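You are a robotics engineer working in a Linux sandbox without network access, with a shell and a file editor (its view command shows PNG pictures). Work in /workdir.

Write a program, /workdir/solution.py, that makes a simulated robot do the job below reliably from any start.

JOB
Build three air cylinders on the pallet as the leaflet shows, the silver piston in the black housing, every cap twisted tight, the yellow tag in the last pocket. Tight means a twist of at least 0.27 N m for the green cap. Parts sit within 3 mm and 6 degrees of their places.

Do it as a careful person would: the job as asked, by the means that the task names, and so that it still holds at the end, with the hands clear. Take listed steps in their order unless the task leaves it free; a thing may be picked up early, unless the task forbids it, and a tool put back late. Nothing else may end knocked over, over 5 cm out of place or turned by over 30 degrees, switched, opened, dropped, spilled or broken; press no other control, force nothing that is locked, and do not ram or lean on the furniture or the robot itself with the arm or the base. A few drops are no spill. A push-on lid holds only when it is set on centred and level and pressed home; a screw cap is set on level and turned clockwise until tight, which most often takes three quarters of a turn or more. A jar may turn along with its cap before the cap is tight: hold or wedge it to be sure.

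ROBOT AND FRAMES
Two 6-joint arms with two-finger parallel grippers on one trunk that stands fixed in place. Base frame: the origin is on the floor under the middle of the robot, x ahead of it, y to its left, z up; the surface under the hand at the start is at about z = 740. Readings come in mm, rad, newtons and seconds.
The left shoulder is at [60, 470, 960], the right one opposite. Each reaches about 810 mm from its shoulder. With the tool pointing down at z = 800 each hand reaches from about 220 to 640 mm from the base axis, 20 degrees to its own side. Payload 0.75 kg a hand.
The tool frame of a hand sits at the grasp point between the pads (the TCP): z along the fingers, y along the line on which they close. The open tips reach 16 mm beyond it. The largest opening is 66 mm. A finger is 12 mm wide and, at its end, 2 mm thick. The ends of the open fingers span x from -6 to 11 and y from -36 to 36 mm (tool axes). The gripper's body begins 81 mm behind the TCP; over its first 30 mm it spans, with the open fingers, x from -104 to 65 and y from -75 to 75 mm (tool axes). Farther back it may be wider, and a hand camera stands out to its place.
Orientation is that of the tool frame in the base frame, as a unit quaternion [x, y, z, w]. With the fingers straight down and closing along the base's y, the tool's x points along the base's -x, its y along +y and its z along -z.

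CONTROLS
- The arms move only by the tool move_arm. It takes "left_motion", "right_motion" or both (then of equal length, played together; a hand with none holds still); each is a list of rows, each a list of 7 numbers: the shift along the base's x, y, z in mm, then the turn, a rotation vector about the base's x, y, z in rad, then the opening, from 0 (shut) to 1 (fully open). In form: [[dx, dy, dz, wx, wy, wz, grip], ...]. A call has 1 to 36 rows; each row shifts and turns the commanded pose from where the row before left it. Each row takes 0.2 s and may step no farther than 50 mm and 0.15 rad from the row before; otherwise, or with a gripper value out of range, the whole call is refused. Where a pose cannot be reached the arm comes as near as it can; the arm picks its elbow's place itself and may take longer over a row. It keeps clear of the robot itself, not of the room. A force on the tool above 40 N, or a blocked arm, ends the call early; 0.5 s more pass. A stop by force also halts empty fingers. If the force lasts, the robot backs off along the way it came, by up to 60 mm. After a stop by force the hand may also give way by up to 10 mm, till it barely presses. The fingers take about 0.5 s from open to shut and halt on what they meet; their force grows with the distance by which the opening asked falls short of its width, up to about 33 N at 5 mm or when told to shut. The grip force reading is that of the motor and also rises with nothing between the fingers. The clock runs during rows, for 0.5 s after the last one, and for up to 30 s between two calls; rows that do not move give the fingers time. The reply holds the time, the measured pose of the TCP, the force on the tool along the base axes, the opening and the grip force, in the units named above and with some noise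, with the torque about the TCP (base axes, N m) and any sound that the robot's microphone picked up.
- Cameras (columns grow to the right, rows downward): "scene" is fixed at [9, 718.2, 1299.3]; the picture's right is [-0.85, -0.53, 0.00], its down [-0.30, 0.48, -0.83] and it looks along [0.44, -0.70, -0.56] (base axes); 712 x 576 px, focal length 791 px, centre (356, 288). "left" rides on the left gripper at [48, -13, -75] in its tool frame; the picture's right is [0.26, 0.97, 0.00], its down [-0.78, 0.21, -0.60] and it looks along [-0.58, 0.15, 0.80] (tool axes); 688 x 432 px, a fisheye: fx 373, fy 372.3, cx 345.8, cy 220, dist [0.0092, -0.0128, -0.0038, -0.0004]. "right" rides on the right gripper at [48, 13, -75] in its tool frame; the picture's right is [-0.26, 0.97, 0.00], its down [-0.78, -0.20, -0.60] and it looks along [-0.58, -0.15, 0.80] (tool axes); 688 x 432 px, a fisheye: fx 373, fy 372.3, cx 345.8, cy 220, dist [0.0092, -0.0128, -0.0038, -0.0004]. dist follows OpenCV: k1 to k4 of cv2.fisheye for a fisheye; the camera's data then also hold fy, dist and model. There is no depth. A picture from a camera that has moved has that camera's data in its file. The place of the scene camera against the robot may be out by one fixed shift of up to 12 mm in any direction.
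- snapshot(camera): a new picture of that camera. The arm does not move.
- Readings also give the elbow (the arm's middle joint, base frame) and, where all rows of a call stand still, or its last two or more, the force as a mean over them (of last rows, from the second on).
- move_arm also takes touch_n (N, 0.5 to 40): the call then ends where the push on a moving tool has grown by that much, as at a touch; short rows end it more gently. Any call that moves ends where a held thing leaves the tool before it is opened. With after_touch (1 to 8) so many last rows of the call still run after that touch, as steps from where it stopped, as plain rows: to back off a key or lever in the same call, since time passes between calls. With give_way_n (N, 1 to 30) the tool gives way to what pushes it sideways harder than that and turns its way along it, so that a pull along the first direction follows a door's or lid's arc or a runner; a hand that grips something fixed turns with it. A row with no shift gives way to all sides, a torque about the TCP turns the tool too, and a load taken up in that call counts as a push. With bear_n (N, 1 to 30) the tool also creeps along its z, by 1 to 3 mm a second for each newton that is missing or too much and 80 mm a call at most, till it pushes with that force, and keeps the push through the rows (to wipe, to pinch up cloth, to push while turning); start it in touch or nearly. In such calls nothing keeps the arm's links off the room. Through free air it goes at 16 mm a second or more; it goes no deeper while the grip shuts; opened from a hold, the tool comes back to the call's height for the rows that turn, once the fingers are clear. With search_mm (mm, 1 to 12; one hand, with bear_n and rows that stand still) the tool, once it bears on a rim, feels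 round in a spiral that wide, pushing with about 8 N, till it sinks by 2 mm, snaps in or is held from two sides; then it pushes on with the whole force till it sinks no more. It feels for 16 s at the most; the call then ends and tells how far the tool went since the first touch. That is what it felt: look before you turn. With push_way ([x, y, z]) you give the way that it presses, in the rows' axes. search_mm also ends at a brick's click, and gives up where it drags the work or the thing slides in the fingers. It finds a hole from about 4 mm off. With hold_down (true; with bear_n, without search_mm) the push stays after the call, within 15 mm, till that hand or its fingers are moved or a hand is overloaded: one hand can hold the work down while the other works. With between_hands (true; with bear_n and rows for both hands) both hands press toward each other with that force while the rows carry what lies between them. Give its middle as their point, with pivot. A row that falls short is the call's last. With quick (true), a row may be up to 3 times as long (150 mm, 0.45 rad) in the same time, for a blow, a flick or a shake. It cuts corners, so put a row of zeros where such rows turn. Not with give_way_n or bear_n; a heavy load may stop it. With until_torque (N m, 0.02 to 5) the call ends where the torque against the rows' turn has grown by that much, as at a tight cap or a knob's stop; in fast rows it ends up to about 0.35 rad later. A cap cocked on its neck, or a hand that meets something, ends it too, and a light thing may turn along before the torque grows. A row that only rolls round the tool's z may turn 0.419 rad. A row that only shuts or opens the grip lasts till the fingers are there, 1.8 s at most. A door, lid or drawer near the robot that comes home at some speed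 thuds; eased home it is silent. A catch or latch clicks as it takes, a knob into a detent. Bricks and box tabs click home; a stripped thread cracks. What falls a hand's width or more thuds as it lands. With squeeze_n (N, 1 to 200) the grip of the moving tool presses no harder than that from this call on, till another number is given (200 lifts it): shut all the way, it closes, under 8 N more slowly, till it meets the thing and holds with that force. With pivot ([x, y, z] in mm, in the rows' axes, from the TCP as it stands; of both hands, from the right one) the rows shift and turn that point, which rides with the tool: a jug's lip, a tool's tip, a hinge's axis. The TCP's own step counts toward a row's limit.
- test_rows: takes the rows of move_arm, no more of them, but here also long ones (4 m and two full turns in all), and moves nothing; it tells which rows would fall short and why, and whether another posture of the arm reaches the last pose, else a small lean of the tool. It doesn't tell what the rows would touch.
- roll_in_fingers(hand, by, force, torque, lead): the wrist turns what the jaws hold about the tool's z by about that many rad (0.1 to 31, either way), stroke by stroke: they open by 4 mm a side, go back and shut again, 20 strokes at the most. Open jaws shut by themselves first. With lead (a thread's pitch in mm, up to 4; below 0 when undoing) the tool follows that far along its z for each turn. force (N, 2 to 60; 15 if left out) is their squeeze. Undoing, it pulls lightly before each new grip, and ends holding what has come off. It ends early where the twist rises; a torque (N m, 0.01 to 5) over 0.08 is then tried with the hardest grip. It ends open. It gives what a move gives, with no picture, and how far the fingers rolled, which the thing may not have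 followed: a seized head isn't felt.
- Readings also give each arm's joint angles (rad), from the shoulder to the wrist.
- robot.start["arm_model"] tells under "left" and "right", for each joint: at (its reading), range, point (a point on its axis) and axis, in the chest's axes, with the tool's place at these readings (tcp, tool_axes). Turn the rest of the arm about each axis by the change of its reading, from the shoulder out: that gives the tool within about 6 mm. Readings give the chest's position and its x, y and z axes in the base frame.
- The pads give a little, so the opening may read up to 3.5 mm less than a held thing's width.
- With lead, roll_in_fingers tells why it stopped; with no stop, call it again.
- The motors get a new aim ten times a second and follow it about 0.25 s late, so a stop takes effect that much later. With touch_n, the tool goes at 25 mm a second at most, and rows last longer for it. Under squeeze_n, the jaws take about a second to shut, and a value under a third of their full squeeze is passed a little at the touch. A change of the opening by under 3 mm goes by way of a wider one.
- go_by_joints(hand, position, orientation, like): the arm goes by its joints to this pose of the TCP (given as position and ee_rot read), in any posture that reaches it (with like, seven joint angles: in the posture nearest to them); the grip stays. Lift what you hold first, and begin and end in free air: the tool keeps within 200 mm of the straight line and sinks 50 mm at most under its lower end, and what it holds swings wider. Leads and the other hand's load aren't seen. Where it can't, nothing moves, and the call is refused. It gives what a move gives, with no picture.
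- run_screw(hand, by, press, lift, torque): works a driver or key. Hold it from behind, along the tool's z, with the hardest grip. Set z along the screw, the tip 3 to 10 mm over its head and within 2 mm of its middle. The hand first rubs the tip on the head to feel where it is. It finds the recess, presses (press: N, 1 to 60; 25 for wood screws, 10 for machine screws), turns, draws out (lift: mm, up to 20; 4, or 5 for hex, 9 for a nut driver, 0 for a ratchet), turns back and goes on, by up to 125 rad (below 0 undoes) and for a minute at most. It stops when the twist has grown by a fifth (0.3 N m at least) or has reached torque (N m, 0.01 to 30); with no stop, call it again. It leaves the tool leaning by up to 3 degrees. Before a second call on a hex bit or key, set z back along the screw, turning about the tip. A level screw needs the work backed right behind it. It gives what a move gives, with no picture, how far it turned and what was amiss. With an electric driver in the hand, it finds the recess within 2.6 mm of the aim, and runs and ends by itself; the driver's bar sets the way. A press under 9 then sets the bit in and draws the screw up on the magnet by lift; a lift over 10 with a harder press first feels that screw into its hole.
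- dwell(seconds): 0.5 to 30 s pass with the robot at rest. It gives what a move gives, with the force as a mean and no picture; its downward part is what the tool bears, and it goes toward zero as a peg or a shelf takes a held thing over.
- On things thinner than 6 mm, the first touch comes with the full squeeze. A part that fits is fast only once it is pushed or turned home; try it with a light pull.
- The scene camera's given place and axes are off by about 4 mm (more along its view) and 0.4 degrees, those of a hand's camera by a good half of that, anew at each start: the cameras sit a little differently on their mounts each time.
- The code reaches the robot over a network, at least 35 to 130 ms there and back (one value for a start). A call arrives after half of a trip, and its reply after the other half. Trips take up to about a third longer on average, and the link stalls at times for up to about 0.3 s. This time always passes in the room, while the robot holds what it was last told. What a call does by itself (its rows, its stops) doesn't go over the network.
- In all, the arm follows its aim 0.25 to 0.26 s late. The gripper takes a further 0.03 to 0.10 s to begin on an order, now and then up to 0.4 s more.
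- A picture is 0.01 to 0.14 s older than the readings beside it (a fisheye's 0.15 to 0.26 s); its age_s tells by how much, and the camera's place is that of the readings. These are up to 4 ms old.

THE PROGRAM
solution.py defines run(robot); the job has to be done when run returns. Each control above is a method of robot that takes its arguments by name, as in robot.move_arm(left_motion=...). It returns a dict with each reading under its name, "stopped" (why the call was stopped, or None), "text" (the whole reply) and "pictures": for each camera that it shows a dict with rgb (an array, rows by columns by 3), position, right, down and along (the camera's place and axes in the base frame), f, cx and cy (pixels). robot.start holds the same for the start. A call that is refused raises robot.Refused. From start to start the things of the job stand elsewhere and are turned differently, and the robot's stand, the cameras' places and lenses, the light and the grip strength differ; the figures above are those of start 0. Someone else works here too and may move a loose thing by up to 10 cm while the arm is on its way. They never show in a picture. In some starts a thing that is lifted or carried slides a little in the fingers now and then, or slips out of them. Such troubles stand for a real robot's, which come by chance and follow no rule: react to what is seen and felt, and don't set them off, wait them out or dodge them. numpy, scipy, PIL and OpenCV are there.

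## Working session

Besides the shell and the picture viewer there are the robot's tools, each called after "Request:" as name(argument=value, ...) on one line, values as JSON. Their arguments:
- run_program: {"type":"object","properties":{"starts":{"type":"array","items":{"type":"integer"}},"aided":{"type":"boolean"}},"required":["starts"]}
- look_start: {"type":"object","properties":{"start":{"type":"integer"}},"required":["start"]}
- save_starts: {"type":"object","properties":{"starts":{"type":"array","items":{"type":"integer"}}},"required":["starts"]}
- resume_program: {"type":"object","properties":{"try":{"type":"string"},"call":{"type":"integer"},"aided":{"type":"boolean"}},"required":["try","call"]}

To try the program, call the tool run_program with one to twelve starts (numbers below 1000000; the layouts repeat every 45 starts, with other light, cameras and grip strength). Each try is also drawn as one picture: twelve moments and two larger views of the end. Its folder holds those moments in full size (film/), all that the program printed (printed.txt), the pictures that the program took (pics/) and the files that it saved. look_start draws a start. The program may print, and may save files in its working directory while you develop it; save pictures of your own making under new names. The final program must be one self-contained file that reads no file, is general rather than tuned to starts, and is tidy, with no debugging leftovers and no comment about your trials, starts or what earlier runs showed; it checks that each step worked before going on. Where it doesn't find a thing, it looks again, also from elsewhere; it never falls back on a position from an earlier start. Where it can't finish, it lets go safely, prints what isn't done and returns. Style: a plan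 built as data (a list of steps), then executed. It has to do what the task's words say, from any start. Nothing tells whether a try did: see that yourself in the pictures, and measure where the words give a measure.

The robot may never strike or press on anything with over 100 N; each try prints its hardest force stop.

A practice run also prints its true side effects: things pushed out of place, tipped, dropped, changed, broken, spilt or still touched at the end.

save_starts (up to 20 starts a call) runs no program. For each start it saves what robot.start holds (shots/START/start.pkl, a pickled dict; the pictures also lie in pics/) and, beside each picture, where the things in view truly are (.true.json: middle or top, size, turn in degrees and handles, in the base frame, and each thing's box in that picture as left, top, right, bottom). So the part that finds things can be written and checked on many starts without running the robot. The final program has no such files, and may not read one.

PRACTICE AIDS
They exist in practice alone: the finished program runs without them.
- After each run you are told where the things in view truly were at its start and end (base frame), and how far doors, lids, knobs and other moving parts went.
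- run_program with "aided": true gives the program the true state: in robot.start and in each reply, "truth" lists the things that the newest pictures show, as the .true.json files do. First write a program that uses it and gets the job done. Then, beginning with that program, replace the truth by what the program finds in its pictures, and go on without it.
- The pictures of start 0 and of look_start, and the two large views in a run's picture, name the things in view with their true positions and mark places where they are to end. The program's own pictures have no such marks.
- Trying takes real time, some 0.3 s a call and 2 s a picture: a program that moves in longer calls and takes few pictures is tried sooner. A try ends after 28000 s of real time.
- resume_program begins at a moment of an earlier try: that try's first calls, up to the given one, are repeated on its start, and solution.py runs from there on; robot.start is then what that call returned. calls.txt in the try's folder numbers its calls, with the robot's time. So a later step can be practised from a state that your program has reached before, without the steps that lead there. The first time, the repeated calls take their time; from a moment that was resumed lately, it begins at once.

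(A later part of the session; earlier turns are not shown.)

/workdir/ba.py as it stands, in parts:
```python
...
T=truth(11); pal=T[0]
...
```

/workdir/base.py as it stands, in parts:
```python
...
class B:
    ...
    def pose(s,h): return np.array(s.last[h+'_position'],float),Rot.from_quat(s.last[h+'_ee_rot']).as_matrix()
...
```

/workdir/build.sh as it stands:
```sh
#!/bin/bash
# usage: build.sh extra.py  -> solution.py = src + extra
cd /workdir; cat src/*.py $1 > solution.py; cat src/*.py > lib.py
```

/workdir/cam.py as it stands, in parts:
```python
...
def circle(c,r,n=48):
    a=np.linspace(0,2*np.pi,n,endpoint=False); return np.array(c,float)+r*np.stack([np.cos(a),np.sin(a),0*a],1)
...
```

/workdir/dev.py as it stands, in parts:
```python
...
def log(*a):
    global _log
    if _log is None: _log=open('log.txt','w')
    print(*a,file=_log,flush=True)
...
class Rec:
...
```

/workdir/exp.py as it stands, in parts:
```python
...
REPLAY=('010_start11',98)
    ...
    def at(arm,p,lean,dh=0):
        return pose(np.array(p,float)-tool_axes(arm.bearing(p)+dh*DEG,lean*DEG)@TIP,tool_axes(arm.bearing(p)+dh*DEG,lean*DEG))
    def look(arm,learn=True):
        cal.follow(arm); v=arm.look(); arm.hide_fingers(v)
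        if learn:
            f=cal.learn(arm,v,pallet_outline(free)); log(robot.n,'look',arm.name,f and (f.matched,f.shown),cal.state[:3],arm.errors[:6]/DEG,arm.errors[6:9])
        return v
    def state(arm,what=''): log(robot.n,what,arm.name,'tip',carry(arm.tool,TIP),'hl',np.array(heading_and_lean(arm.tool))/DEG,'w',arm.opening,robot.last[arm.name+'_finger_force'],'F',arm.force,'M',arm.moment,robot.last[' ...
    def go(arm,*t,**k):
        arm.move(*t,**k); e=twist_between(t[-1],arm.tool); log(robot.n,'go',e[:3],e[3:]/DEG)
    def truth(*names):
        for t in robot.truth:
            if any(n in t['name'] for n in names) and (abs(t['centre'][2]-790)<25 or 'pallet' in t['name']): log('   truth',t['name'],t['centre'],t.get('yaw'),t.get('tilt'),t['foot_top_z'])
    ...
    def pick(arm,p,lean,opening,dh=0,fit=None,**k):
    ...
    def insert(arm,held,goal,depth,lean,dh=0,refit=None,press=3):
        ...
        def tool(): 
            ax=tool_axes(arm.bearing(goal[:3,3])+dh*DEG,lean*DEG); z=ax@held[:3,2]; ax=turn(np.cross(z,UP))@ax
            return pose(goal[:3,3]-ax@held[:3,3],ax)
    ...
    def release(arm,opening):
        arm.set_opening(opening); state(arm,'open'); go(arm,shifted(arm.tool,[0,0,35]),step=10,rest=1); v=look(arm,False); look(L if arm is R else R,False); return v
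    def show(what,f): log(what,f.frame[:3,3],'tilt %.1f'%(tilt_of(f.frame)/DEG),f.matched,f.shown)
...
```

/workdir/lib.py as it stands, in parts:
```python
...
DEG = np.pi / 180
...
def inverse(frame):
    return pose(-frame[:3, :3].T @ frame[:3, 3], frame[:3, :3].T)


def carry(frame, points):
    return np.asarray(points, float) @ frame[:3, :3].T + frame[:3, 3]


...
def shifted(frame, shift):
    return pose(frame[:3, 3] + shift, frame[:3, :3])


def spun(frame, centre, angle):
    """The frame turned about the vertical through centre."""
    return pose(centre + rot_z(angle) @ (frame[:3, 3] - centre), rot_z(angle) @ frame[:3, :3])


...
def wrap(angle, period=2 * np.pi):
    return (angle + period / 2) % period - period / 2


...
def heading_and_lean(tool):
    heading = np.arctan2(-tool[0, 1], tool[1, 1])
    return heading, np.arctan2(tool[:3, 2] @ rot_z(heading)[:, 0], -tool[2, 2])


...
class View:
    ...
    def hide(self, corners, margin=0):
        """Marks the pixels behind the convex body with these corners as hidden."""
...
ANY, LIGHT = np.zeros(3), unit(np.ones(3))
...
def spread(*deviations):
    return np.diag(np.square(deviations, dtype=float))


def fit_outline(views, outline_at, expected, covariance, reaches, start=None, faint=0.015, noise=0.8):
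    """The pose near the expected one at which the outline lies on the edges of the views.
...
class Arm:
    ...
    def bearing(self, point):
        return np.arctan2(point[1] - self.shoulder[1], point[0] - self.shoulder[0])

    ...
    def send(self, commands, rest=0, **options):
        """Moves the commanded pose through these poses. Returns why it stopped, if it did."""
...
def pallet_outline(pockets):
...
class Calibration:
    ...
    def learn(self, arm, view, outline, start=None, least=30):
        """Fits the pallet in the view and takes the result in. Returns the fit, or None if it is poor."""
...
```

```bash
cd /workdir; cat exp.py dev.py replay.py show.py; ls runs/012_start11
```

```text
import sys; sys.path.insert(0,'/workdir')
import dev; from dev import log
REPLAY=('010_start11',98)
red=lambda eye: housing_outline(eye,10.5,np.array([1.,0,0]),-RED)
def run(robot):
    robot=dev.Rec(robot,REPLAY); L,R=Arm(robot,'left'),Arm(robot,'right'); cal=Calibration([L,R])
    T={}
    for t in robot.start['truth']: T.setdefault(t['name'],[]).append(t)
    pal=T['assembly pallet'][0]; cal.set_pallet(pose(pal['centre'],rot_z(pal['yaw']*DEG)),1,0.01)
    free=list(POCKETS)
    def at(arm,p,lean,dh=0):
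        return pose(np.array(p,float)-tool_axes(arm.bearing(p)+dh*DEG,lean*DEG)@TIP,tool_axes(arm.bearing(p)+dh*DEG,lean*DEG))
    def look(arm,learn=True):
        cal.follow(arm); v=arm.look(); arm.hide_fingers(v)
        if learn:
            f=cal.learn(arm,v,pallet_outline(free)); log(robot.n,'look',arm.name,f and (f.matched,f.shown),cal.state[:3],arm.errors[:6]/DEG,arm.errors[6:9])
        return v
    def state(arm,what=''): log(robot.n,what,arm.name,'tip',carry(arm.tool,TIP),'hl',np.array(heading_and_lean(arm.tool))/DEG,'w',arm.opening,robot.last[arm.name+'_finger_force'],'F',arm.force,'M',arm.moment,robot.last['stopped'])
    def go(arm,*t,**k):
        arm.move(*t,**k); e=twist_between(t[-1],arm.tool); log(robot.n,'go',e[:3],e[3:]/DEG)
    def truth(*names):
        for t in robot.truth:
            if any(n in t['name'] for n in names) and (abs(t['centre'][2]-790)<25 or 'pallet' in t['name']): log('   truth',t['name'],t['centre'],t.get('yaw'),t.get('tilt'),t['foot_top_z'])
    for a in(L,R): go(a,at(a,[280,330*a.side,980],0),rest=1)
    c=cal.pallet[:3,3]
    for a in(R,L):
        vs=[a.look()]; go(a,at(a,c+[-40,30*a.side,130],10),rest=1); vs.append(a.look()); log(a.find_fingers(vs),a.mount[:3,3])
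        look(a)
        for d,l,dh in(([-60,10*a.side,80],15,35*a.side),([-20,50*a.side,70],5,-30*a.side)):
            go(a,at(a,c+d,l,dh),rest=1); look(a)
        if a is R: go(a,at(a,[380,-260,900],10))
    def up(arm): return shifted(arm.tool,[0,0,max(0,880-arm.tool[2,3])])
    def lower(arm,point,z,**k):
        path=arm.sink(point,z); arm.drive(arm.course(path),path[-1],**k)
    def pick(arm,p,lean,opening,dh=0,fit=None,**k):
        t=at(arm,p,lean,dh); arm.grip=opening/66
        go(arm,up(arm),shifted(t,[0,0,100]),shifted(t,[0,0,35]),rest=1); v=look(arm)
        if fit: p=fit(v); t=at(arm,p,lean,dh)
        go(arm,arm.hover(t,12)); n=robot.n; ok=arm.line_up(TIP,np.array(p,float),0.7); log('line up',ok,robot.n-n)
        lower(arm,TIP,p[2]); log('pick error',carry(arm.tool,TIP)-p); look(arm,False)
        arm.set_opening(0,**k); state(arm,'shut'); g=arm.tool
        go(arm,shifted(arm.tool,[0,0,15]),shifted(t,[0,0,70]),step=15,rest=1); state(arm,'lifted'); look(arm,False)
        return g
    def insert(arm,held,goal,depth,lean,dh=0,refit=None,press=3):
        # goal: pose of the part's foot at first contact
        def tool(): 
            ax=tool_axes(arm.bearing(goal[:3,3])+dh*DEG,lean*DEG); z=ax@held[:3,2]; ax=turn(np.cross(z,UP))@ax
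            return pose(goal[:3,3]-ax@held[:3,3],ax)
        go(arm,shifted(tool(),[0,0,60]),shifted(tool(),[0,0,25]),rest=1); v=look(arm,False)
        if refit: held,goal=refit(v,held,goal)
        go(arm,arm.hover(tool(),6),step=8); n=robot.n; ok=arm.line_up(held[:3,3],goal[:3,3],0.4); log('line up',ok,robot.n-n)
        look(arm,False)
        path=arm.sink(held[:3,3],goal[2,3]-1.5); 
        last=arm.forward(path[-1]); path+=[arm.backward(x) for x in stretch(last,shifted(last,[0,0,1.5-depth-press]),3)]
        arm.send(arm.course(path)); state(arm,'down'); log('foot',carry(arm.tool,held[:3,3])-goal[:3,3]); look(arm,False); look(L if arm is R else R,False)
        return held,goal
    def release(arm,opening):
        arm.set_opening(opening); state(arm,'open'); go(arm,shifted(arm.tool,[0,0,35]),step=10,rest=1); v=look(arm,False); look(L if arm is R else R,False); return v
    def show(what,f): log(what,f.frame[:3,3],'tilt %.1f'%(tilt_of(f.frame)/DEG),f.matched,f.shown)
    pk=lambda: carry(cal.pallet,[*POCKETS['back left'],0]); log('pocket',pk())
    H=pose([*T['red housing'][0]['centre'][:2],740])
    g=pick(L,[*H[:2,3],753],10,60); 
    go(R,at(R,pk()+[-12,-72,25],55,10),rest=1)
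    def refit(outline,target=None,L=L):
        def f(v,held,goal):
            a=fit_outline([v],outline,L.tool@held,spread(1.5,1.5,0.7,.02,.02,.001),(8,5,3,2.5)); show('held',a); log(' moved',a.frame[:3,3]-(L.tool@held)[:3,3])
            if target is None:
                v.hide(carry(a.frame,np.r_[circle(21,0,ANY,count=8)[:,0],circle(21,25,ANY,count=8)[:,0]]),3); h=inverse(L.tool)@a.frame
                log(cal.learn(L,v,pallet_outline(free))); return h,pose(pk())
            return inverse(L.tool)@a.frame,goal
        return f
    insert(L,inverse(g)@H,pose(pk()),4,10,refit=refit(red)); truth('red'); v=release(L,55); truth('red','pallet'); free.remove('back left')
    def housing(v):
        f=fit_outline([v],red,pose(pk()-[0,0,4]),spread(1,1,.3,.002,.002,.001),(6,4,3,2.5)); show('housing',f); return f.frame
    H=housing(v)
    P=pose([*T['black piston'][1]['centre'][:2],740]); log(P[:3,3])
    go(L,up(L),at(L,pk()+[-80,150,95],20)); go(R,at(R,pk()+[-12,-102,95],35,10))
    g=pick(R,[*P[:2,3],755],27,28); go(R,up(R))
    insert(R,inverse(g)@P,shifted(H,[0,0,23]),11,27,refit=refit(lambda e:piston_outline(e,9.5,LIGHT),1,R),press=0); truth('piston','red'); v=release(R,16); truth('piston','red'); H=housing(v)
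    go(R,at(R,pk()+[-52,-132,95],35,10))
    P=pose([*T['bronze spring'][0]['centre'][:2],740]); log(P[:3,3])
    g=pick(L,[*P[:2,3],752],10,32)
    insert(L,inverse(g)@P,shifted(H,[0,0,23]),7,10,press=0); truth('spring','piston','red'); v=release(L,22); truth('spring','piston','red'); H=housing(v)
    go(R,at(R,[380,-260,900],10))
    C=pose([*T['green cap'][0]['centre'][:2],761])
    def capfit(v):
        f=fit_outline([v],cap_outline,C,spread(1,1,.3,.002,.002,.001),(6,4,3,2.5)); show('cap',f); C[:]=f.frame; return C[:3,3]+[0,0,5.7]
    g=pick(L,C[:3,3]+[0,0,5.7],0,56,dh=-16,fit=capfit)
    def both(v,held,goal):
        held,goal=refit(cap_outline,1)(v,held,goal); v.hide(carry(L.tool@held,np.r_[circle(21,4,ANY,count=12)[:,0],circle(21,8,ANY,count=12)[:,0]]),3)
        return held,shifted(housing(v),[0,0,25])
    held,goal=insert(L,inverse(g)@C,shifted(H,[0,0,25]),4.4,0,dh=35,refit=both,press=8); truth('cap','red','piston','spring'); log(robot.truth)
    c=goal[:3,3]
    for i in range(12):
        L.send([spun(L.command,c,-5*DEG*k) for k in(1,2)]); state(L,'twist'); log(robot.last['text'][-200:] if 'ound' in robot.last['text'] else '')
        look(L,False); truth('red','cap')
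    release(L,55); truth('cap','red','piston','spring','pallet')
"""development harness: records calls, can fast-forward through a recorded try"""
import pickle, glob, os, sys, time, numpy as np, cv2
np.set_printoptions(precision=2,suppress=True,linewidth=200)
_log=None
def log(*a):
    global _log
    if _log is None: _log=open('log.txt','w')
    print(*a,file=_log,flush=True)
def pack(r):
    r=dict(r); r.pop('text',None) if not r.get('stopped') else None
    if r.get('pictures'): r['pictures']={k:{**p,'rgb':cv2.imencode('.png',np.asarray(p['rgb']))[1]} for k,p in r['pictures'].items()}
    return r
def unpack(r):
    r=dict(r); r.setdefault('text','')
    if r.get('pictures'): r['pictures']={k:{**p,'rgb':cv2.imdecode(p['rgb'],1)} for k,p in r['pictures'].items()}
    return r
def records(run):
    out=[]; f=open(f'/workdir/runs/{run}/rec.pkl','rb')
    while True:
        try: out.append(pickle.load(f))
        except Exception: return out
class End(BaseException): pass
class Rec:
    class Refused(Exception): pass
    def __init__(s,robot,replay=None,save=True):
        s.robot=robot; s.n=0; s.f=open('rec.pkl','wb') if save else None; s.old=[]
        if robot is not None: s.Refused=robot.Refused
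        if replay: s.old=records(replay[0])[:replay[1]+1]; s.start=unpack(s.old[0][2])
        else: s.start=robot.start
        s.last=s.start; s.truth=s.start.get('truth'); s.put('start',{},s.start)
    def put(s,n,k,r):
        if s.f: pickle.dump((n,k,pack(r)),s.f); s.f.flush()
    def __getattr__(s,name):
        def call(**k):
            s.n+=1
            if s.n<len(s.old):
                if s.old[s.n][0]!=name: log('REPLAY MISMATCH',s.n,name,s.old[s.n][0]); raise End()
                r=unpack(s.old[s.n][2]); k=s.old[s.n][1]
            elif s.robot is None: raise End()
            else: r=getattr(s.robot,name)(**k)
            s.put(name,k,r); s.truth=r.get('truth',s.truth)
            if 'time' in r: s.last=r
            return r
        return call
"""offline replay of a run: returns the views taken, with calibrated cameras"""
import sys,os,re,pickle,numpy as np,dev
def replay(run,src=None,quiet=True,hook=None):
    code=open(src or f'/workdir/runs/{run}/solution.py').read()
    g={'__name__':'sol'}; import types; m=types.ModuleType('sol'); sys.modules['sol']=m; g=m.__dict__
    exec(compile(code,'sol','exec'),g)
    R=dev.Rec; holder={}
    def Rec(robot,rep=None,save=True):
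        holder['r']=R(None,(run,10**6),False); return holder['r']
    views=[]; look=g['Arm'].look
    def spy(self,*a,**k):
        v=look(self,*a,**k); v.n=holder['r'].n; v.arm=self.name; v.truth=holder['r'].truth; v.mount=self.mount.copy(); v.opening=self.opening; v.joints=self.joints; views.append(v); return v
    g['Arm'].look=spy; dev.Rec=Rec; cwd=os.getcwd(); os.chdir('/tmp')
    if hook: hook(g)
    try: g['run'](None)
    except dev.End: pass
    finally: dev.Rec=R; os.chdir(cwd)
    return views,g
"""show.py run n1 n2 ... : montage of the pictures taken by these calls"""
import sys,dev,numpy as np; from mont import *
def pics(run,ns):
    R=dev.records(run); out=[]
    for n in ns:
        r=dev.unpack(R[n][2]); out+=[(f'{n} {k}',p['rgb'][...,::-1].copy()) for k,p in r.get('pictures',{}).items()]
    return out
if __name__=='__main__':
    a=sys.argv[2:]; z=a[0]=='z'; a=a[z:]
    P=pics(sys.argv[1],[int(x) for x in a])
    if z: mont([crop(p,340,135,125,2,1.15,0.75) for l,p in P],'v/a.png',3,1,[l for l,p in P])
    else: mont([p for l,p in P],'v/a.png',2 if len(P)<7 else 3,1 if len(P)<7 else 0.75,[l for l,p in P])
calls.txt
film
film.png
log.txt
pics
printed.txt
rec.pkl
solution.py
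```

View /workdir/runs/012_start11/film.png

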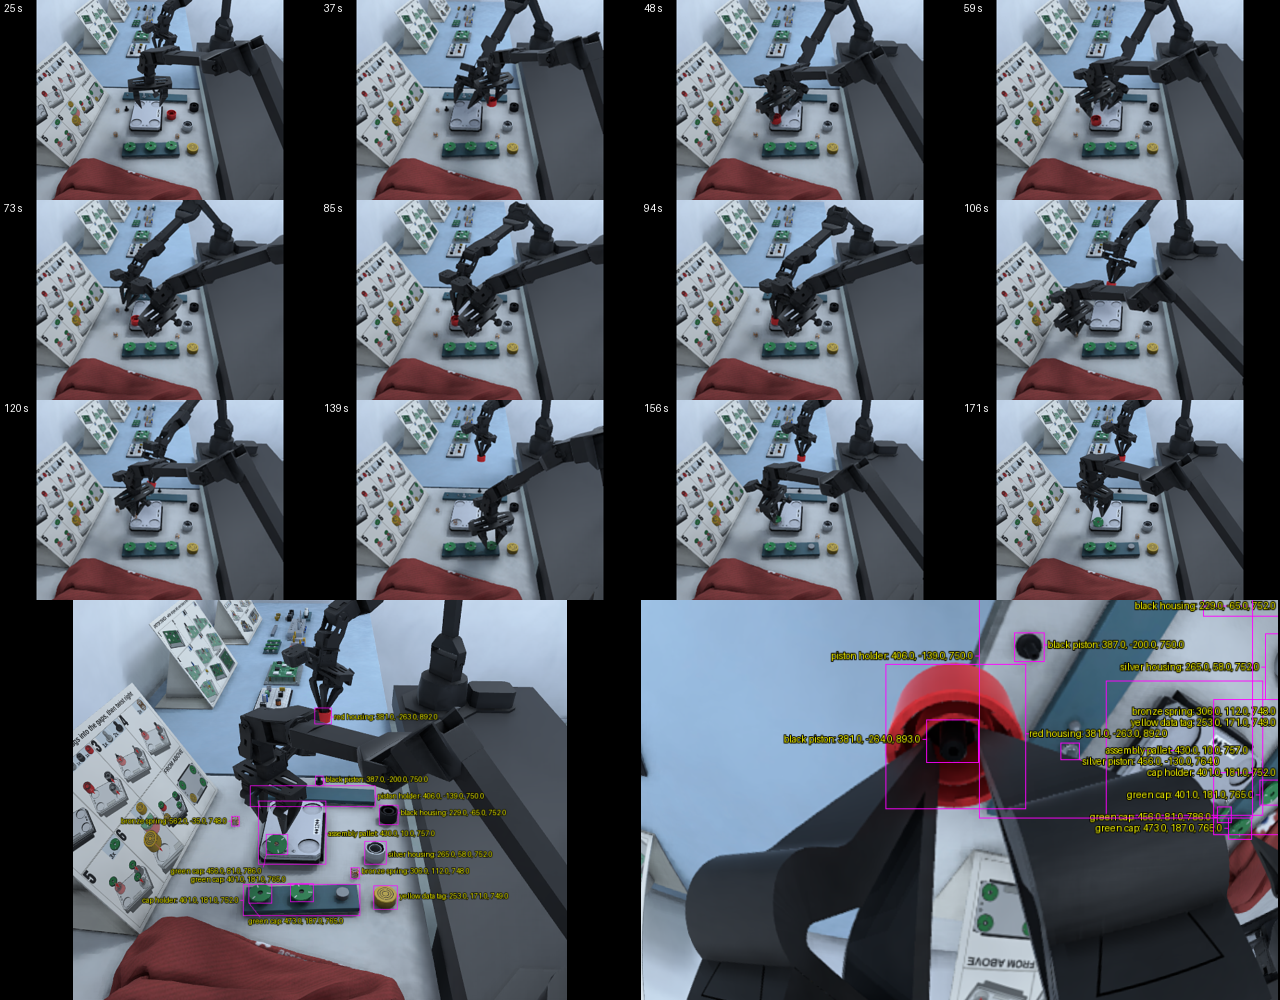

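```bash
cd /workdir; sed -n 90,118p runs/012_start11/calls.txt; echo; tail -8 runs/010_start11/calls.txt; cat runs/012_start11/log.txt | cut -c1-220 | sed -n 75,140p; cat mont.py
```

```text
90 119.5 s move_arm
91 119.6 s snapshot
92 121.2 s move_arm
93 121.2 s snapshot
94 121.4 s snapshot
95 122.7 s move_arm
96 124.5 s move_arm
97 124.5 s snapshot
98 124.6 s snapshot
99 130.9 s move_arm
100 134.1 s move_arm
101 134.1 s snapshot
102 135.5 s move_arm
103 137.1 s move_arm
104 137.2 s snapshot
105 138.7 s move_arm
106 140.8 s move_arm
107 140.9 s snapshot
108 143.7 s move_arm
109 143.8 s snapshot
110 145.2 s move_arm
111 147.1 s move_arm
112 149.0 s move_arm
113 150.7 s move_arm
114 152.5 s move_arm
115 152.6 s snapshot
116 154.4 s move_arm
117 154.5 s snapshot
118 154.6 s snapshot

91 116.6 s snapshot
92 118.3 s move_arm
93 118.3 s snapshot
94 118.4 s snapshot
95 119.5 s move_arm
96 121.2 s move_arm
97 121.3 s snapshot
98 121.4 s snapshot
housing [466.14  70.62 771.  ] tilt 0.0 148 169
74 go [1.98 2.34 1.79] [ 0.37 -0.3  -0.35]
[541. 112. 740.]
75 go [-2.39  1.61 -1.25] [ 0.12  0.11 -0.1 ]
76 look left None [429.68  10.34  -1.57] [-0.32  0.02  0.21  0.68  0.62 -0.35] [ 1.06 -0.17  1.59]
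77 go [-0.53  0.67 -0.07] [0.13 0.04 0.  ]
line up True 1
pick error [-0.43  0.05 -0.29]
81 shut left tip [540.88 112.48 751.61] hl [-36.83  10.08] w 14.0 32.6 F [-5.7  4.8  2.4] M [-0.01  0.12  0.03] None
82 go [ 0.67 -0.28  2.76] [ 0.04 -0.08 -0.02]
82 lifted left tip [541.69 111.73 824.76] hl [-36.68  10.04] w 14.0 32.7 F [ 1.8 -1.4 -5.5] M [-0.11 -0.16  0.  ] None
84 go [-1.28 -0.97 -0.85] [-0.02 -0.08  0.15]
86 go [ 0.8  -1.16  0.75] [0.16 0.07 0.28]
line up True 4
92 down left tip [466.56  71.69 798.13] hl [-44.37   9.61] w 14.0 32.7 F [-1.1  1.2  2.2] M [0.15 0.13 0.03] None
foot [ 0.35  0.58 -7.47]
   truth red housing [466.0, 70.0, 783.0] 29.0 0 [771.0, 796.0]
   truth bronze spring [467.0, 71.0, 795.0] 98.0 1 [787.0, 804.0]
   truth black piston [466.0, 70.0, 784.0] -90.0 0 [774.0, 795.0]
95 open left tip [466.61  71.76 797.85] hl [-44.38   9.55] w 21.5 0.0 F [-2.8  2.5  2.6] M [-0.12 -0.07  0.07] None
96 go [-0.88  0.8   0.47] [ 0.1  -0.02  0.  ]
   truth red housing [466.0, 70.0, 783.0] 28.0 0 [771.0, 796.0]
   truth bronze spring [468.0, 72.0, 786.0] 95.0 0 [778.0, 795.0]
   truth black piston [466.0, 71.0, 784.0] -93.0 0 [774.0, 795.0]
housing [466.32  70.27 771.01] tilt 0.0 165 190
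99 go [ 1.8  -0.36 -0.96] [ 0.07 -0.14  0.14]
100 go [ 2.14 -0.56  1.55] [-0.16 -0.19  0.13]
101 look left (139, 142) [429.65  10.29  -1.57] [-0.3   0.12 -0.03  0.68  0.85 -0.18] [1.1  0.19 1.16]
cap [328.4  175.37 760.99] tilt 0.0 71 76
102 go [0.09 0.41 0.11] [ 0.18 -0.02 -0.14]
line up True 0
pick error [ 0.01  0.48 -0.84]
105 shut left tip [328.51 175.84 765.76] hl [-63.79  -0.01] w 38.6 33.1 F [-0.4 -0.4  4.2] M [0.13 0.17 0.05] None
106 go [-0.94  0.93 -0.3 ] [ 0.15  0.11 -0.23]
106 lifted left tip [327.44 176.34 836.4 ] hl [-63.89  -0.18] w 38.6 32.5 F [ 0.5 -1.3 -6.3] M [-0.14 -0.22 -0.05] None
108 go [ 0.51 -0.92 -1.1 ] [-0.09 -0.03  0.15]
held [467.07  69.72 819.43] tilt 0.5 53 54
 moved [ 0.24  0.4  -0.47]
housing [464.55  69.78 771.  ] tilt 0.0 0 66
110 go [-0.18  2.21 -2.83] [0.15 0.12 0.11]
line up True 4
116 down left tip [463.6   69.57 792.86] hl [-9.56  0.9 ] w 38.6 32.8 F [ 1.4 -1.2  2.5] M [ 0.11  0.2  -0.01] None
foot [-0.32 -0.24 -8.37]
   truth bronze spring [468.0, 73.0, 779.0] 97.0 0 [771.0, 788.0]
   truth green cap [465.0, 69.0, 792.0] -31.0 1 [788.0, 796.0]
[{'name': 'assembly pallet', 'centre': [430.0, 10.0, 757.0], 'size': [172.0, 128.0, 35.0], 'yaw': -90.0, 'tilt': 0, 'foot_top_z': [740.0, 775.0]}, {'name': 'red housing', 'centre': [381.0, -263.0, 892.0], 'size': [40.0, 
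119 twist left tip [463.32  70.18 790.67] hl [-19.03   0.89] w 38.6 33.0 F [ 2.2 -2.5  3.3] M [0.21 0.12 0.  ] None

   truth green cap [464.0, 70.0, 790.0] -41.0 1 [786.0, 794.0]
121 twist left tip [461.88  70.09 788.91] hl [-29.24   0.53] w 38.6 33.3 F [ 4.8 -6.7  4.9] M [0.26 0.14 0.  ] None

   truth green cap [463.0, 69.0, 788.0] -51.0 1 [784.0, 792.0]
123 twist left tip [462.36  70.2  788.8 ] hl [-38.85   0.78] w 38.6 32.7 F [ 7.3 -8.1  6.1] M [ 0.16 -0.04  0.02] None

   truth green cap [463.0, 70.0, 788.0] -61.0 1 [783.0, 792.0]
125 twist left tip [461.97  71.14 788.83] hl [-49.25   0.87] w 38.6 33.2 F [ 4.1 -3.9  4. ] M [-0.04 -0.08  0.  ] None

   truth green cap [462.0, 71.0, 788.0] -71.0 1 [783.0, 793.0]
127 twist left tip [461.85  72.   788.84] hl [-59.04   0.8 ] w 38.6 33.0 F [ 10.2 -10.    4.4] M [ 0.06 -0.09  0.03] None

   truth green cap [462.0, 71.0, 788.0] -81.0 1 [783.0, 793.0]
129 twist left tip [461.48  72.95 789.06] hl [-68.94   0.96] w 38.6 33.0 F [ 3.9 -2.5  4.6] M [-0.15 -0.15  0.04] None

   truth green cap [462.0, 72.0, 788.0] -91.0 2 [783.0, 793.0]
131 twist left tip [461.8   73.21 789.16] hl [-78.85   1.38] w 38.6 32.9 F [ 8.9 -6.7  4.8] M [-0.1  -0.17  0.04] None

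import sys,cv2,numpy as np
def mont(files,out,cols=3,scale=1.0,labels=None):
    ims=[]
    for i,f in enumerate(files):
        im=cv2.imread(f) if isinstance(f,str) else f.copy()
        if scale!=1: im=cv2.resize(im,None,fx=scale,fy=scale,interpolation=cv2.INTER_AREA if scale<1 else cv2.INTER_CUBIC)
        if labels: cv2.putText(im,str(labels[i]),(5,18),0,0.6,(0,255,255),2)
        ims.append(im)
    h=max(i.shape[0] for i in ims); w=max(i.shape[1] for i in ims)
    rows=(len(ims)+cols-1)//cols
    M=np.zeros((rows*h,cols*w,3),np.uint8)
    for i,im in enumerate(ims):
        M[i//cols*h:i//cols*h+im.shape[0],i%cols*w:i%cols*w+im.shape[1]]=im
    cv2.imwrite(out,M)
def crop(f,cx,cy,r,k=5,gain=1.0,gamma=1.0):
    im=cv2.imread(f) if isinstance(f,str) else f
    im=cv2.copyMakeBorder(im,r,r,r,r,cv2.BORDER_CONSTANT)[int(cy):int(cy)+2*r,int(cx):int(cx)+2*r]
    im=cv2.resize(im,None,fx=k,fy=k,interpolation=cv2.INTER_CUBIC)
    return np.clip(255*(im/255*gain)**gamma,0,255).astype(np.uint8)
```

```bash
cd /workdir; mkdir -p old; mv an*.py exp7.py ba.py base.py cam.py edge.py fing.py kin.py old/ 2>/dev/null
cat >> dev.py <<'EOF'
def ticket(tag):
    """a different small number for each try that runs with this tag"""
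    os.makedirs('/workdir/tickets',exist_ok=True)
    for i in range(1000):
        try: os.close(os.open(f'/workdir/tickets/{tag}_{i}',os.O_CREAT|os.O_EXCL)); return i
        except FileExistsError: pass
EOF
python - <<'EOF'
s=open('exp10.py').read()
head=s[:s.index("    H=pose([*T['red housing']")]
tail='''    K=dev.ticket('cap13'); log('TICKET',K)
    H=pose([*T['red housing'][0]['centre'][:2],740])
    g=pick(L,[*H[:2,3],753],10,60); 
    def refit(outline,target=None,L=L):
        def f(v,held,goal):
            a=fit_outline([v],outline,L.tool@held,spread(1.5,1.5,0.7,.02,.02,.001),(8,5,3,2.5)); show('held',a); log(' moved',a.frame[:3,3]-(L.tool@held)[:3,3])
            if target is None:
                v.hide(carry(a.frame,np.r_[circle(21,0,ANY,count=8)[:,0],circle(21,25,ANY,count=8)[:,0]]),3); h=inverse(L.tool)@a.frame
                log(cal.learn(L,v,pallet_outline(free))); return h,pose(pk())
            return inverse(L.tool)@a.frame,goal
        return f
    insert(L,inverse(g)@H,pose(pk()),4,10,refit=refit(red)); truth('red'); v=release(L,55); truth('red','pallet'); free.remove('back left')
    def housing(v):
        f=fit_outline([v],red,pose(pk()-[0,0,4]),spread(1,1,.3,.002,.002,.001),(6,4,3,2.5)); show('housing',f); return f.frame
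    H=housing(v); hy=[t for t in robot.truth if t['name']=='red housing'][0]['yaw']
    go(R,at(R,pk()+[-22,-102,15],55,10),rest=1)
    C=pose([*T['green cap'][0]['centre'][:2],761]); cy=T['green cap'][0]['yaw']
    def capfit(v):
        f=fit_outline([v],cap_outline,C,spread(1,1,.3,.002,.002,.001),(6,4,3,2.5)); show('cap',f); C[:]=f.frame; return C[:3,3]+[0,0,5.7]
    g=pick(L,C[:3,3]+[0,0,5.7],0,56,dh=-16,fit=capfit)
    rel,bear=[(60,0),(60,28),(5,6),(60,12)][K%4]
    dh=wrap(hy+rel-cy+(heading_and_lean(g)[0]-L.bearing(pk()))/DEG-30,120)+30; log('yaws',hy,cy,'dh',dh)
    def both(v,held,goal):
        held,goal=refit(cap_outline,1)(v,held,goal); v.hide(carry(L.tool@held,np.r_[circle(21,4,ANY,count=12)[:,0],circle(21,8,ANY,count=12)[:,0]]),3)
        return held,shifted(housing(v),[0,0,25])
    held,goal=insert(L,inverse(g)@C,shifted(H,[0,0,25]),4.4,0,dh=dh,refit=both,press=8); truth('cap','red'); log(robot.last['text']); log([t for t in robot.truth if 'green' in t['name'] or 'red' in t['name']])
    c=goal[:3,3]
    for i in range(10):
        L.send([spun(L.command,c,-6*DEG*k) for k in(1,2)],**({'bear_n':bear} if bear else {})); state(L,'twist'); log(robot.last['text'])
        look(L,False); truth('red','green')
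        if i%3==2: look(R,False)
    release(L,55); truth('cap','red','pallet')
'''
head=head.replace("robot=dev.Rec(robot,REPLAY)","robot=dev.Rec(robot)")
open('exp.py','w').write(head+tail)
EOF
head -8 exp.py; ./build.sh exp.py; python -c "import solution"
```

```text
import sys; sys.path.insert(0,'/workdir')
import dev; from dev import log
REPLAY=None
red=lambda eye: housing_outline(eye,10.5,np.array([1.,0,0]),-RED)
def run(robot):
    robot=dev.Rec(robot); L,R=Arm(robot,'left'),Arm(robot,'right'); cal=Calibration([L,R])
    T={}
    for t in robot.start['truth']: T.setdefault(t['name'],[]).append(t)
```

Request:
run_program(starts=[11,56,101,146], aided=true)

```text
start 11: the program ran to its end; ended at 97 s after 91 calls; force stops 0; side effects: none; picture: runs/013_start11/film.png
truly, at the start (base frame, mm): assembly pallet middle [430.0, 10.0, 757.0], turned -90.0 degrees; red housing middle [329.0, -8.0, 752.0], turned 13.0 degrees; black piston middle [387.0, -200.0, 750.0], turned 124.0 degrees; bronze spring middle [541.0, 112.0, 748.0], turned 105.0 degrees; black housing middle [229.0, -65.0, 752.0], turned -88.0 degrees; silver piston middle [456.0, -130.0, 764.0], turned 48.0 degrees; bronze spring middle [562.0, -35.0, 748.0], turned 103.0 degrees; silver housing middle [265.0, 58.0, 752.0], turned -74.0 degrees; black piston middle [525.0, -48.0, 750.0], turned -96.0 degrees; bronze spring middle [306.0, 112.0, 748.0], turned 174.0 degrees; yellow data tag middle [253.0, 171.0, 749.0], turned -92.0 degrees; green cap middle [329.0, 176.0, 765.0], turned -86.0 degrees; green cap middle [401.0, 181.0, 765.0], turned -86.0 degrees; green cap middle [473.0, 187.0, 765.0], turned -86.0 degrees; cap holder middle [401.0, 181.0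, 752.0], turned -86.0 degrees; red t-shirt middle [483.0, 368.0, 764.0]
truly, at the end (base frame, mm): assembly pallet middle [430.0, 10.0, 757.0], turned -90.0 degrees; red housing middle [463.0, 70.0, 783.0], turned -49.0 degrees; black piston middle [387.0, -200.0, 750.0], turned 124.0 degrees; bronze spring middle [541.0, 112.0, 748.0], turned 105.0 degrees; black housing middle [229.0, -65.0, 752.0], turned -88.0 degrees; silver piston middle [456.0, -130.0, 764.0], turned 48.0 degrees; bronze spring middle [562.0, -35.0, 748.0], turned 103.0 degrees; silver housing middle [265.0, 58.0, 752.0], turned -74.0 degrees; black piston middle [525.0, -48.0, 750.0], turned -96.0 degrees; bronze spring middle [306.0, 112.0, 748.0], turned 174.0 degrees; yellow data tag middle [253.0, 171.0, 749.0], turned -92.0 degrees; green cap middle [463.0, 70.0, 796.0], turned -151.0 degrees; green cap middle [401.0, 181.0, 765.0], turned -86.0 degrees; green cap middle [473.0, 187.0, 765.0], turned -86.0 degrees; piston holder middle [406.0, -139.0, 750.0], turned -92.0 degrees; cap holder middle [401.0, 181.0, 752.0], turned -86.0 degrees

start 56: the program ran to its end; ended at 99 s after 91 calls; force stops 0; side effects: ac red is still touched; picture: runs/013_start56/film.png
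truly, at the start (base frame, mm): assembly pallet middle [430.0, 10.0, 757.0], turned -90.0 degrees; red housing middle [329.0, -8.0, 752.0], turned 13.0 degrees; black piston middle [387.0, -200.0, 750.0], turned 124.0 degrees; bronze spring middle [541.0, 112.0, 748.0], turned 105.0 degrees; black housing middle [229.0, -64.0, 752.0], turned -88.0 degrees; silver piston middle [456.0, -130.0, 764.0], turned 48.0 degrees; bronze spring middle [562.0, -35.0, 748.0], turned 103.0 degrees; silver housing middle [265.0, 58.0, 752.0], turned -74.0 degrees; black piston middle [525.0, -48.0, 750.0], turned -96.0 degrees; bronze spring middle [306.0, 112.0, 748.0], turned 174.0 degrees; yellow data tag middle [253.0, 171.0, 749.0], turned -92.0 degrees; green cap middle [329.0, 176.0, 765.0], turned -86.0 degrees; green cap middle [401.0, 181.0, 765.0], turned -86.0 degrees; green cap middle [473.0, 187.0, 765.0], turned -86.0 degrees; piston holder middle [406.0, -139.0, 750.0], turned -92.0 degrees; cap holder middle [401.0, 181.0, 752.0], turned -86.0 degrees
truly, at the end (base frame, mm): assembly pallet middle [432.0, 5.0, 757.0], turned -92.0 degrees; red housing middle [467.0, 66.0, 787.0], turned -37.0 degrees; black piston middle [387.0, -200.0, 750.0], turned 124.0 degrees; bronze spring middle [541.0, 112.0, 748.0], turned 105.0 degrees; black housing middle [229.0, -64.0, 752.0], turned -88.0 degrees; silver piston middle [456.0, -130.0, 764.0], turned 48.0 degrees; bronze spring middle [562.0, -35.0, 748.0], turned 103.0 degrees; silver housing middle [265.0, 58.0, 752.0], turned -74.0 degrees; bronze spring middle [306.0, 112.0, 748.0], turned 174.0 degrees; yellow data tag middle [253.0, 171.0, 749.0], turned -92.0 degrees; green cap middle [465.0, 67.0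, 799.0], turned -145.0 degrees; green cap middle [401.0, 181.0, 765.0], turned -86.0 degrees; green cap middle [473.0, 187.0, 765.0], turned -86.0 degrees; piston holder middle [406.0, -139.0, 750.0], turned -92.0 degrees; cap holder middle [401.0, 181.0, 752.0], turned -86.0 degrees; leaflet middle [740.0, 48.0, 873.0], turned -95.0 degrees

start 101: the program ran to its end; ended at 94 s after 88 calls; force stops 0; side effects: none; picture: runs/013_start101/film.png
truly, at the start (base frame, mm): assembly pallet middle [430.0, 10.0, 757.0], turned -90.0 degrees; red housing middle [329.0, -8.0, 752.0], turned 13.0 degrees; black piston middle [387.0, -200.0, 750.0], turned 124.0 degrees; bronze spring middle [541.0, 112.0, 748.0], turned 105.0 degrees; black housing middle [229.0, -65.0, 752.0], turned -88.0 degrees; silver piston middle [456.0, -130.0, 764.0], turned 48.0 degrees; bronze spring middle [562.0, -35.0, 748.0], turned 103.0 degrees; silver housing middle [265.0, 58.0, 752.0], turned -74.0 degrees; black piston middle [525.0, -48.0, 750.0], turned -96.0 degrees; bronze spring middle [306.0, 112.0, 748.0], turned 174.0 degrees; yellow data tag middle [253.0, 171.0, 749.0], turned -92.0 degrees; green cap middle [329.0, 176.0, 765.0], turned -86.0 degrees; green cap middle [401.0, 181.0, 765.0], turned -86.0 degrees; green cap middle [473.0, 187.0, 765.0], turned -86.0 degrees; piston holder middle [406.0, -139.0, 750.0], turned -92.0 degrees; cap holder middle [401.0, 181.0, 752.0], turned -86.0 degrees
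truly, at the end (base frame, mm): assembly pallet middle [434.0, 11.0, 757.0], turned -92.0 degrees; red housing middle [313.0, -67.0, 752.0], turned 12.0 degrees; bronze spring middle [541.0, 112.0, 748.0], turned 105.0 degrees; black housing middle [229.0, -65.0, 752.0], turned -88.0 degrees; silver piston middle [456.0, -130.0, 764.0], turned 48.0 degrees; bronze spring middle [562.0, -35.0, 748.0], turned 103.0 degrees; silver housing middle [265.0, 58.0, 752.0], turned -74.0 degrees; black piston middle [525.0, -48.0, 750.0], turned -96.0 degrees; bronze spring middle [306.0, 112.0, 748.0], turned 174.0 degrees; yellow data tag middle [253.0, 171.0, 749.0], turned -92.0 degrees; green cap middle [466.0, 70.0, 775.0], turned -106.0 degrees; green cap middle [401.0, 181.0, 765.0], turned -86.0 degrees; green cap middle [473.0, 187.0, 765.0], turned -86.0 degrees; piston holder middle [406.0, -139.0, 750.0], turned -92.0 degrees; cap holder middle [401.0, 181.0, 752.0], turned -86.0 degrees; leaflet middle [740.0, 48.0, 873.0], turned -95.0 degrees

start 146: the program ran to its end; ended at 89 s after 87 calls; force stops 0; side effects: none; picture: runs/013_start146/film.png
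truly, at the start (base frame, mm): assembly pallet middle [430.0, 10.0, 757.0], turned -90.0 degrees; red housing middle [329.0, -8.0, 752.0], turned 13.0 degrees; black piston middle [387.0, -200.0, 750.0], turned 124.0 degrees; bronze spring middle [541.0, 112.0, 748.0], turned 105.0 degrees; black housing middle [229.0, -64.0, 752.0], turned -88.0 degrees; silver piston middle [456.0, -130.0, 764.0], turned 48.0 degrees; bronze spring middle [562.0, -35.0, 748.0], turned 103.0 degrees; silver housing middle [265.0, 58.0, 752.0], turned -74.0 degrees; black piston middle [525.0, -48.0, 750.0], turned -96.0 degrees; bronze spring middle [306.0, 112.0, 748.0], turned 174.0 degrees; yellow data tag middle [253.0, 171.0, 749.0], turned -92.0 degrees; green cap middle [329.0, 176.0, 765.0], turned -86.0 degrees; green cap middle [401.0, 181.0, 765.0], turned -86.0 degrees; green cap middle [473.0, 187.0, 765.0], turned -86.0 degrees; piston holder middle [406.0, -139.0, 750.0], turned -92.0 degrees; cap holder middle [401.0, 181.0, 752.0], turned -86.0 degrees
truly, at the end (base frame, mm): assembly pallet middle [429.0, 11.0, 757.0], turned -90.0 degrees; red housing middle [463.0, 70.0, 783.0], turned -52.0 degrees; black piston middle [387.0, -200.0, 750.0], turned 124.0 degrees; bronze spring middle [541.0, 112.0, 748.0], turned 105.0 degrees; black housing middle [229.0, -64.0, 752.0], turned -88.0 degrees; silver piston middle [456.0, -130.0, 764.0], turned 48.0 degrees; bronze spring middle [562.0, -35.0, 748.0], turned 103.0 degrees; silver housing middle [265.0, 58.0, 752.0], turned -74.0 degrees; black piston middle [525.0, -48.0, 750.0], turned -96.0 degrees; bronze spring middle [306.0, 112.0, 748.0], turned 174.0 degrees; yellow data tag middle [253.0,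 171.0, 749.0], turned -92.0 degrees; green cap middle [463.0, 70.0, 796.0], turned -149.0 degrees; green cap middle [401.0, 181.0, 765.0], turned -86.0 degrees; green cap middle [473.0, 187.0, 765.0], turned -86.0 degrees; piston holder middle [406.0, -139.0, 750.0], turned -92.0 degrees; cap holder middle [401.0, 181.0, 752.0], turned -86.0 degrees
```

```bash
cd /workdir; for s in 11 146; do echo == $s; grep -a TICKET runs/013_start$s/log.txt; sed -n '/yaws/,$p' runs/013_start$s/log.txt | cut -c1-420 | grep -v '^left\|^right\|^chest\|^time' | awk 'length>0' | head -90; done
```

```text
== 11
TICKET 3
yaws 28.0 -86.0 dh 35.04583191980541
55 go [-0.45  0.32  0.73] [-0.03 -0.08  0.07]
held [463.27  70.76 821.26] tilt 0.5 54 56
 moved [-0.05 -0.04 -0.23]
housing [463.69  70.67 770.98] tilt 0.0 38 50
57 go [-0.12  2.04  0.22] [-0.1  -0.02  0.22]
line up True 3
62 down left tip [464.8   69.36 797.93] hl [-9.3   0.78] w 38.4 33.1 F [-0.9  1.5 13. ] M [ 0.25  0.27 -0.02] None
foot [ 0.86 -1.11 -4.3 ]
   truth red housing [465.0, 69.0, 783.0] 29.0 0 [771.0, 796.0]
   truth green cap [465.0, 69.0, 796.0] -31.0 1 [792.0, 800.0]
[{'name': 'red housing', 'centre': [465.0, 69.0, 783.0], 'size': [40.0, 40.0, 25.0], 'yaw': 29.0, 'tilt': 0, 'foot_top_z': [771.0, 796.0]}, {'name': 'green cap', 'centre': [465.0, 69.0, 796.0], 'size': [40.0, 40.0, 8.0], 'yaw': -31.0, 'tilt': 1, 'foot_top_z': [792.0, 800.0]}, {'name': 'green cap', 'centre': [401.0, 181.0, 765.0], 'size': [40.0, 40.0, 8.0], 'yaw': -86.0, 'tilt': 0, 'foot_top_z': [761.0, 769.0]}, {'nam
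65 twist left tip [465.08  68.96 797.71] hl [-20.86   0.92] w 38.4 32.9 F [ 5.1 -3.2 15.8] M [0.34 0.25 0.06] None
   truth red housing [465.0, 69.0, 783.0] 28.0 0 [771.0, 796.0]
   truth green cap [465.0, 69.0, 796.0] -43.0 0 [792.0, 800.0]
67 twist left tip [464.98  69.04 797.82] hl [-32.65   0.89] w 38.4 32.9 F [ 0.7  0.5 13.1] M [0.33 0.03 0.04] None
   truth red housing [465.0, 69.0, 783.0] 28.0 0 [771.0, 796.0]
   truth green cap [465.0, 69.0, 796.0] -55.0 1 [792.0, 800.0]
69 twist left tip [465.03  68.92 797.63] hl [-44.84   1.05] w 38.4 32.7 F [ 5.4 -4.8 14.9] M [0.45 0.09 0.05] None
   truth red housing [465.0, 69.0, 783.0] 27.0 1 [771.0, 796.0]
   truth green cap [465.0, 69.0, 796.0] -67.0 1 [792.0, 800.0]
72 twist left tip [464.69  69.2  797.72] hl [-55.97   1.27] w 38.3 32.9 F [ 2.5 -1.6 12.4] M [ 0.05 -0.13  0.12] None
   truth red housing [465.0, 69.0, 783.0] 21.0 1 [771.0, 796.0]
   truth green cap [465.0, 69.0, 796.0] -78.0 1 [792.0, 800.0]
74 twist left tip [464.76  69.71 797.72] hl [-68.06   1.38] w 38.3 32.8 F [ 8.5 -8.  14.2] M [0.35 0.08 0.08] None
   truth red housing [465.0, 70.0, 783.0] 9.0 0 [771.0, 796.0]
   truth green cap [465.0, 70.0, 796.0] -90.0 0 [792.0, 800.0]
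76 twist left tip [463.94  70.63 797.73] hl [-80.01   1.49] w 38.3 33.4 F [ 8.1 -7.3 14.6] M [ 0.27 -0.01  0.1 ] None
   truth red housing [464.0, 71.0, 783.0] -3.0 0 [771.0, 796.0]
   truth green cap [464.0, 71.0, 796.0] -102.0 0 [792.0, 800.0]
79 twist left tip [462.95  70.44 797.62] hl [-92.09   1.71] w 38.3 33.1 F [ 8.9 -8.6 13.8] M [0.3  0.1  0.12] None
   truth red housing [464.0, 70.0, 783.0] -14.0 0 [771.0, 796.0]
   truth green cap [464.0, 70.0, 796.0] -114.0 0 [792.0, 800.0]
81 twist left tip [462.79  70.21 797.73] hl [-104.04    1.93] w 38.4 32.7 F [ 1.6 -0.7 10.6] M [-0.19 -0.33  0.1 ] None
   truth red housing [464.0, 70.0, 783.0] -25.0 0 [771.0, 796.0]
   truth green cap [464.0, 70.0, 796.0] -126.0 0 [792.0, 800.0]
83 twist left tip [462.54  70.43 797.53] hl [-116.31    1.88] w 38.4 33.5 F [ 9.9 -9.6 14.9] M [0.22 0.04 0.09] None
   truth red housing [463.0, 70.0, 783.0] -37.0 0 [771.0, 796.0]
   truth green cap [463.0, 70.0, 796.0] -138.0 0 [792.0, 800.0]
86 twist left tip [462.17  70.2  797.54] hl [-128.21    1.82] w 38.4 32.8 F [ 7.9 -6.8 14.2] M [ 0.04 -0.12  0.11] None
   truth red housing [463.0, 70.0, 783.0] -48.0 0 [771.0, 796.0]
   truth green cap [463.0, 70.0, 796.0] -150.0 1 [792.0, 800.0]
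88 open left tip [462.19  70.29 797.94] hl [-128.57    1.82] w 54.5 0.0 F [-1.6  1.8 -1.2] M [-0.04  0.02  0.01] None
89 go [-0.35  1.31 -6.25] [-2.17 -2.33  0.46]
   truth assembly pallet [430.0, 10.0, 757.0] -90.0 0 [740.0, 775.0]
   truth red housing [463.0, 70.0, 783.0] -49.0 0 [771.0, 796.0]
   truth green cap [463.0, 70.0, 796.0] -151.0 0 [792.0, 800.0]
== 146
TICKET 0
yaws 29.0 -86.0 dh 35.81318329773353
51 go [ 0.3  -0.51 -1.07] [-0.09 -0.14 -0.34]
held [465.85  69.43 820.02] tilt 0.8 53 56
 moved [ 0.21 -0.27  0.18]
housing [465.09  70.21 771.03] tilt 0.0 50 54
53 go [1.18 0.4  0.26] [-0.44 -0.01  0.16]
line up True 3
58 down left tip [467.13  68.95 798.  ] hl [-8.38  0.66] w 38.8 22.9 F [-2.4  1.8 12.6] M [0.32 0.3  0.04] None
foot [ 1.41 -1.11 -3.76]
   truth red housing [467.0, 69.0, 783.0] 30.0 0 [771.0, 796.0]
   truth green cap [467.0, 69.0, 796.0] -30.0 0 [792.0, 800.0]
[{'name': 'red housing', 'centre': [467.0, 69.0, 783.0], 'size': [40.0, 40.0, 25.0], 'yaw': 30.0, 'tilt': 0, 'foot_top_z': [771.0, 796.0]}, {'name': 'green cap', 'centre': [467.0, 69.0, 796.0], 'size': [40.0, 40.0, 8.0], 'yaw': -30.0, 'tilt': 0, 'foot_top_z': [792.0, 800.0]}, {'name': 'green cap', 'centre': [401.0, 181.0, 765.0], 'size': [40.0, 40.0, 8.0], 'yaw': -86.0, 'tilt': 0, 'foot_top_z': [761.0, 769.0]}, {'nam
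61 twist left tip [467.14  68.28 797.99] hl [-19.81   0.9 ] w 38.8 23.4 F [ 6.9 -6.5 14.3] M [0.33 0.23 0.04] None
   truth red housing [467.0, 69.0, 783.0] 29.0 0 [771.0, 796.0]
   truth green cap [467.0, 69.0, 796.0] -42.0 0 [792.0, 800.0]
63 twist left tip [466.94  68.16 797.96] hl [-31.82   1.27] w 38.8 22.8 F [ 6.3 -6.5 14.5] M [0.38 0.12 0.02] None
   truth red housing [467.0, 69.0, 783.0] 29.0 0 [771.0, 796.0]
   truth green cap [467.0, 69.0, 796.0] -53.0 0 [792.0, 800.0]
65 twist left tip [467.08  68.44 797.86] hl [-43.57   1.19] w 38.8 23.4 F [ 3.6 -3.1 12. ] M [0.19 0.02 0.04] None
   truth red housing [466.0, 69.0, 783.0] 25.0 0 [771.0, 796.0]
   truth green cap [467.0, 69.0, 796.0] -65.0 0 [792.0, 800.0]
68 twist left tip [466.52  68.45 797.86] hl [-55.36   1.41] w 38.8 23.4 F [ 8.2 -8.7 13.1] M [0.35 0.08 0.04] None
   truth red housing [466.0, 69.0, 783.0] 16.0 0 [771.0, 796.0]
   truth green cap [466.0, 69.0, 796.0] -77.0 0 [792.0, 800.0]
70 twist left tip [465.94  68.41 797.96] hl [-67.34   1.48] w 38.8 22.9 F [ 9.1 -8.2 13.1] M [0.37 0.09 0.09] None
   truth red housing [466.0, 69.0, 783.0] 6.0 0 [771.0, 796.0]
   truth green cap [466.0, 69.0, 796.0] -89.0 0 [792.0, 800.0]
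72 twist left tip [465.08  68.72 797.86] hl [-79.38   1.61] w 38.8 23.5 F [ 9.1 -8.  12.9] M [0.35 0.02 0.08] None
   truth red housing [465.0, 69.0, 783.0] -6.0 0 [771.0, 796.0]
   truth green cap [465.0, 69.0, 796.0] -101.0 0 [792.0, 800.0]
75 twist left tip [464.74  68.76 798.05] hl [-91.55   1.92] w 38.8 23.0 F [ 2.7 -2.   9. ] M [-0.02 -0.33  0.04] None
   truth red housing [465.0, 69.0, 783.0] -17.0 0 [771.0, 796.0]
   truth green cap [465.0, 69.0, 796.0] -113.0 0 [792.0, 800.0]
77 twist left tip [464.47  68.85 797.97] hl [-103.57    1.99] w 38.8 23.3 F [ 6.2 -6.3  8.7] M [-0.14 -0.23  0.13] None
   truth red housing [465.0, 69.0, 783.0] -28.0 0 [771.0, 796.0]
   truth green cap [465.0, 69.0, 796.0] -125.0 0 [792.0, 800.0]
79 twist left tip [464.1   68.76 797.86] hl [-115.18    1.93] w 38.8 22.7 F [ 10.4 -11.3  10.1] M [-0.01 -0.1   0.11] None
   truth red housing [465.0, 69.0, 783.0] -40.0 0 [771.0, 796.0]
   truth green cap [465.0, 69.0, 796.0] -137.0 0 [792.0, 800.0]
82 twist left tip [462.56  69.88 797.98] hl [-127.55    2.04] w 38.8 22.9 F [ 11.7 -11.3  10.6] M [0.08 0.03 0.12] None
   truth red housing [463.0, 70.0, 783.0] -52.0 0 [771.0, 796.0]
   truth green cap [463.0, 71.0, 796.0] -149.0 0 [792.0, 800.0]
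84 open left tip [462.8   69.76 797.57] hl [-127.8     1.98] w 55.0 0.1 F [ 5.6 -4.2  0.6] M [0.02 0.14 0.01] None
85 go [-0.91  1.03 -0.51] [ 0.09  0.06 -0.06]
   truth assembly pallet [429.0, 11.0, 757.0] -90.0 0 [740.0, 775.0]
   truth red housing [463.0, 70.0, 783.0] -52.0 0 [771.0, 796.0]
   truth green cap [463.0, 70.0, 796.0] -149.0 0 [792.0, 800.0]
```

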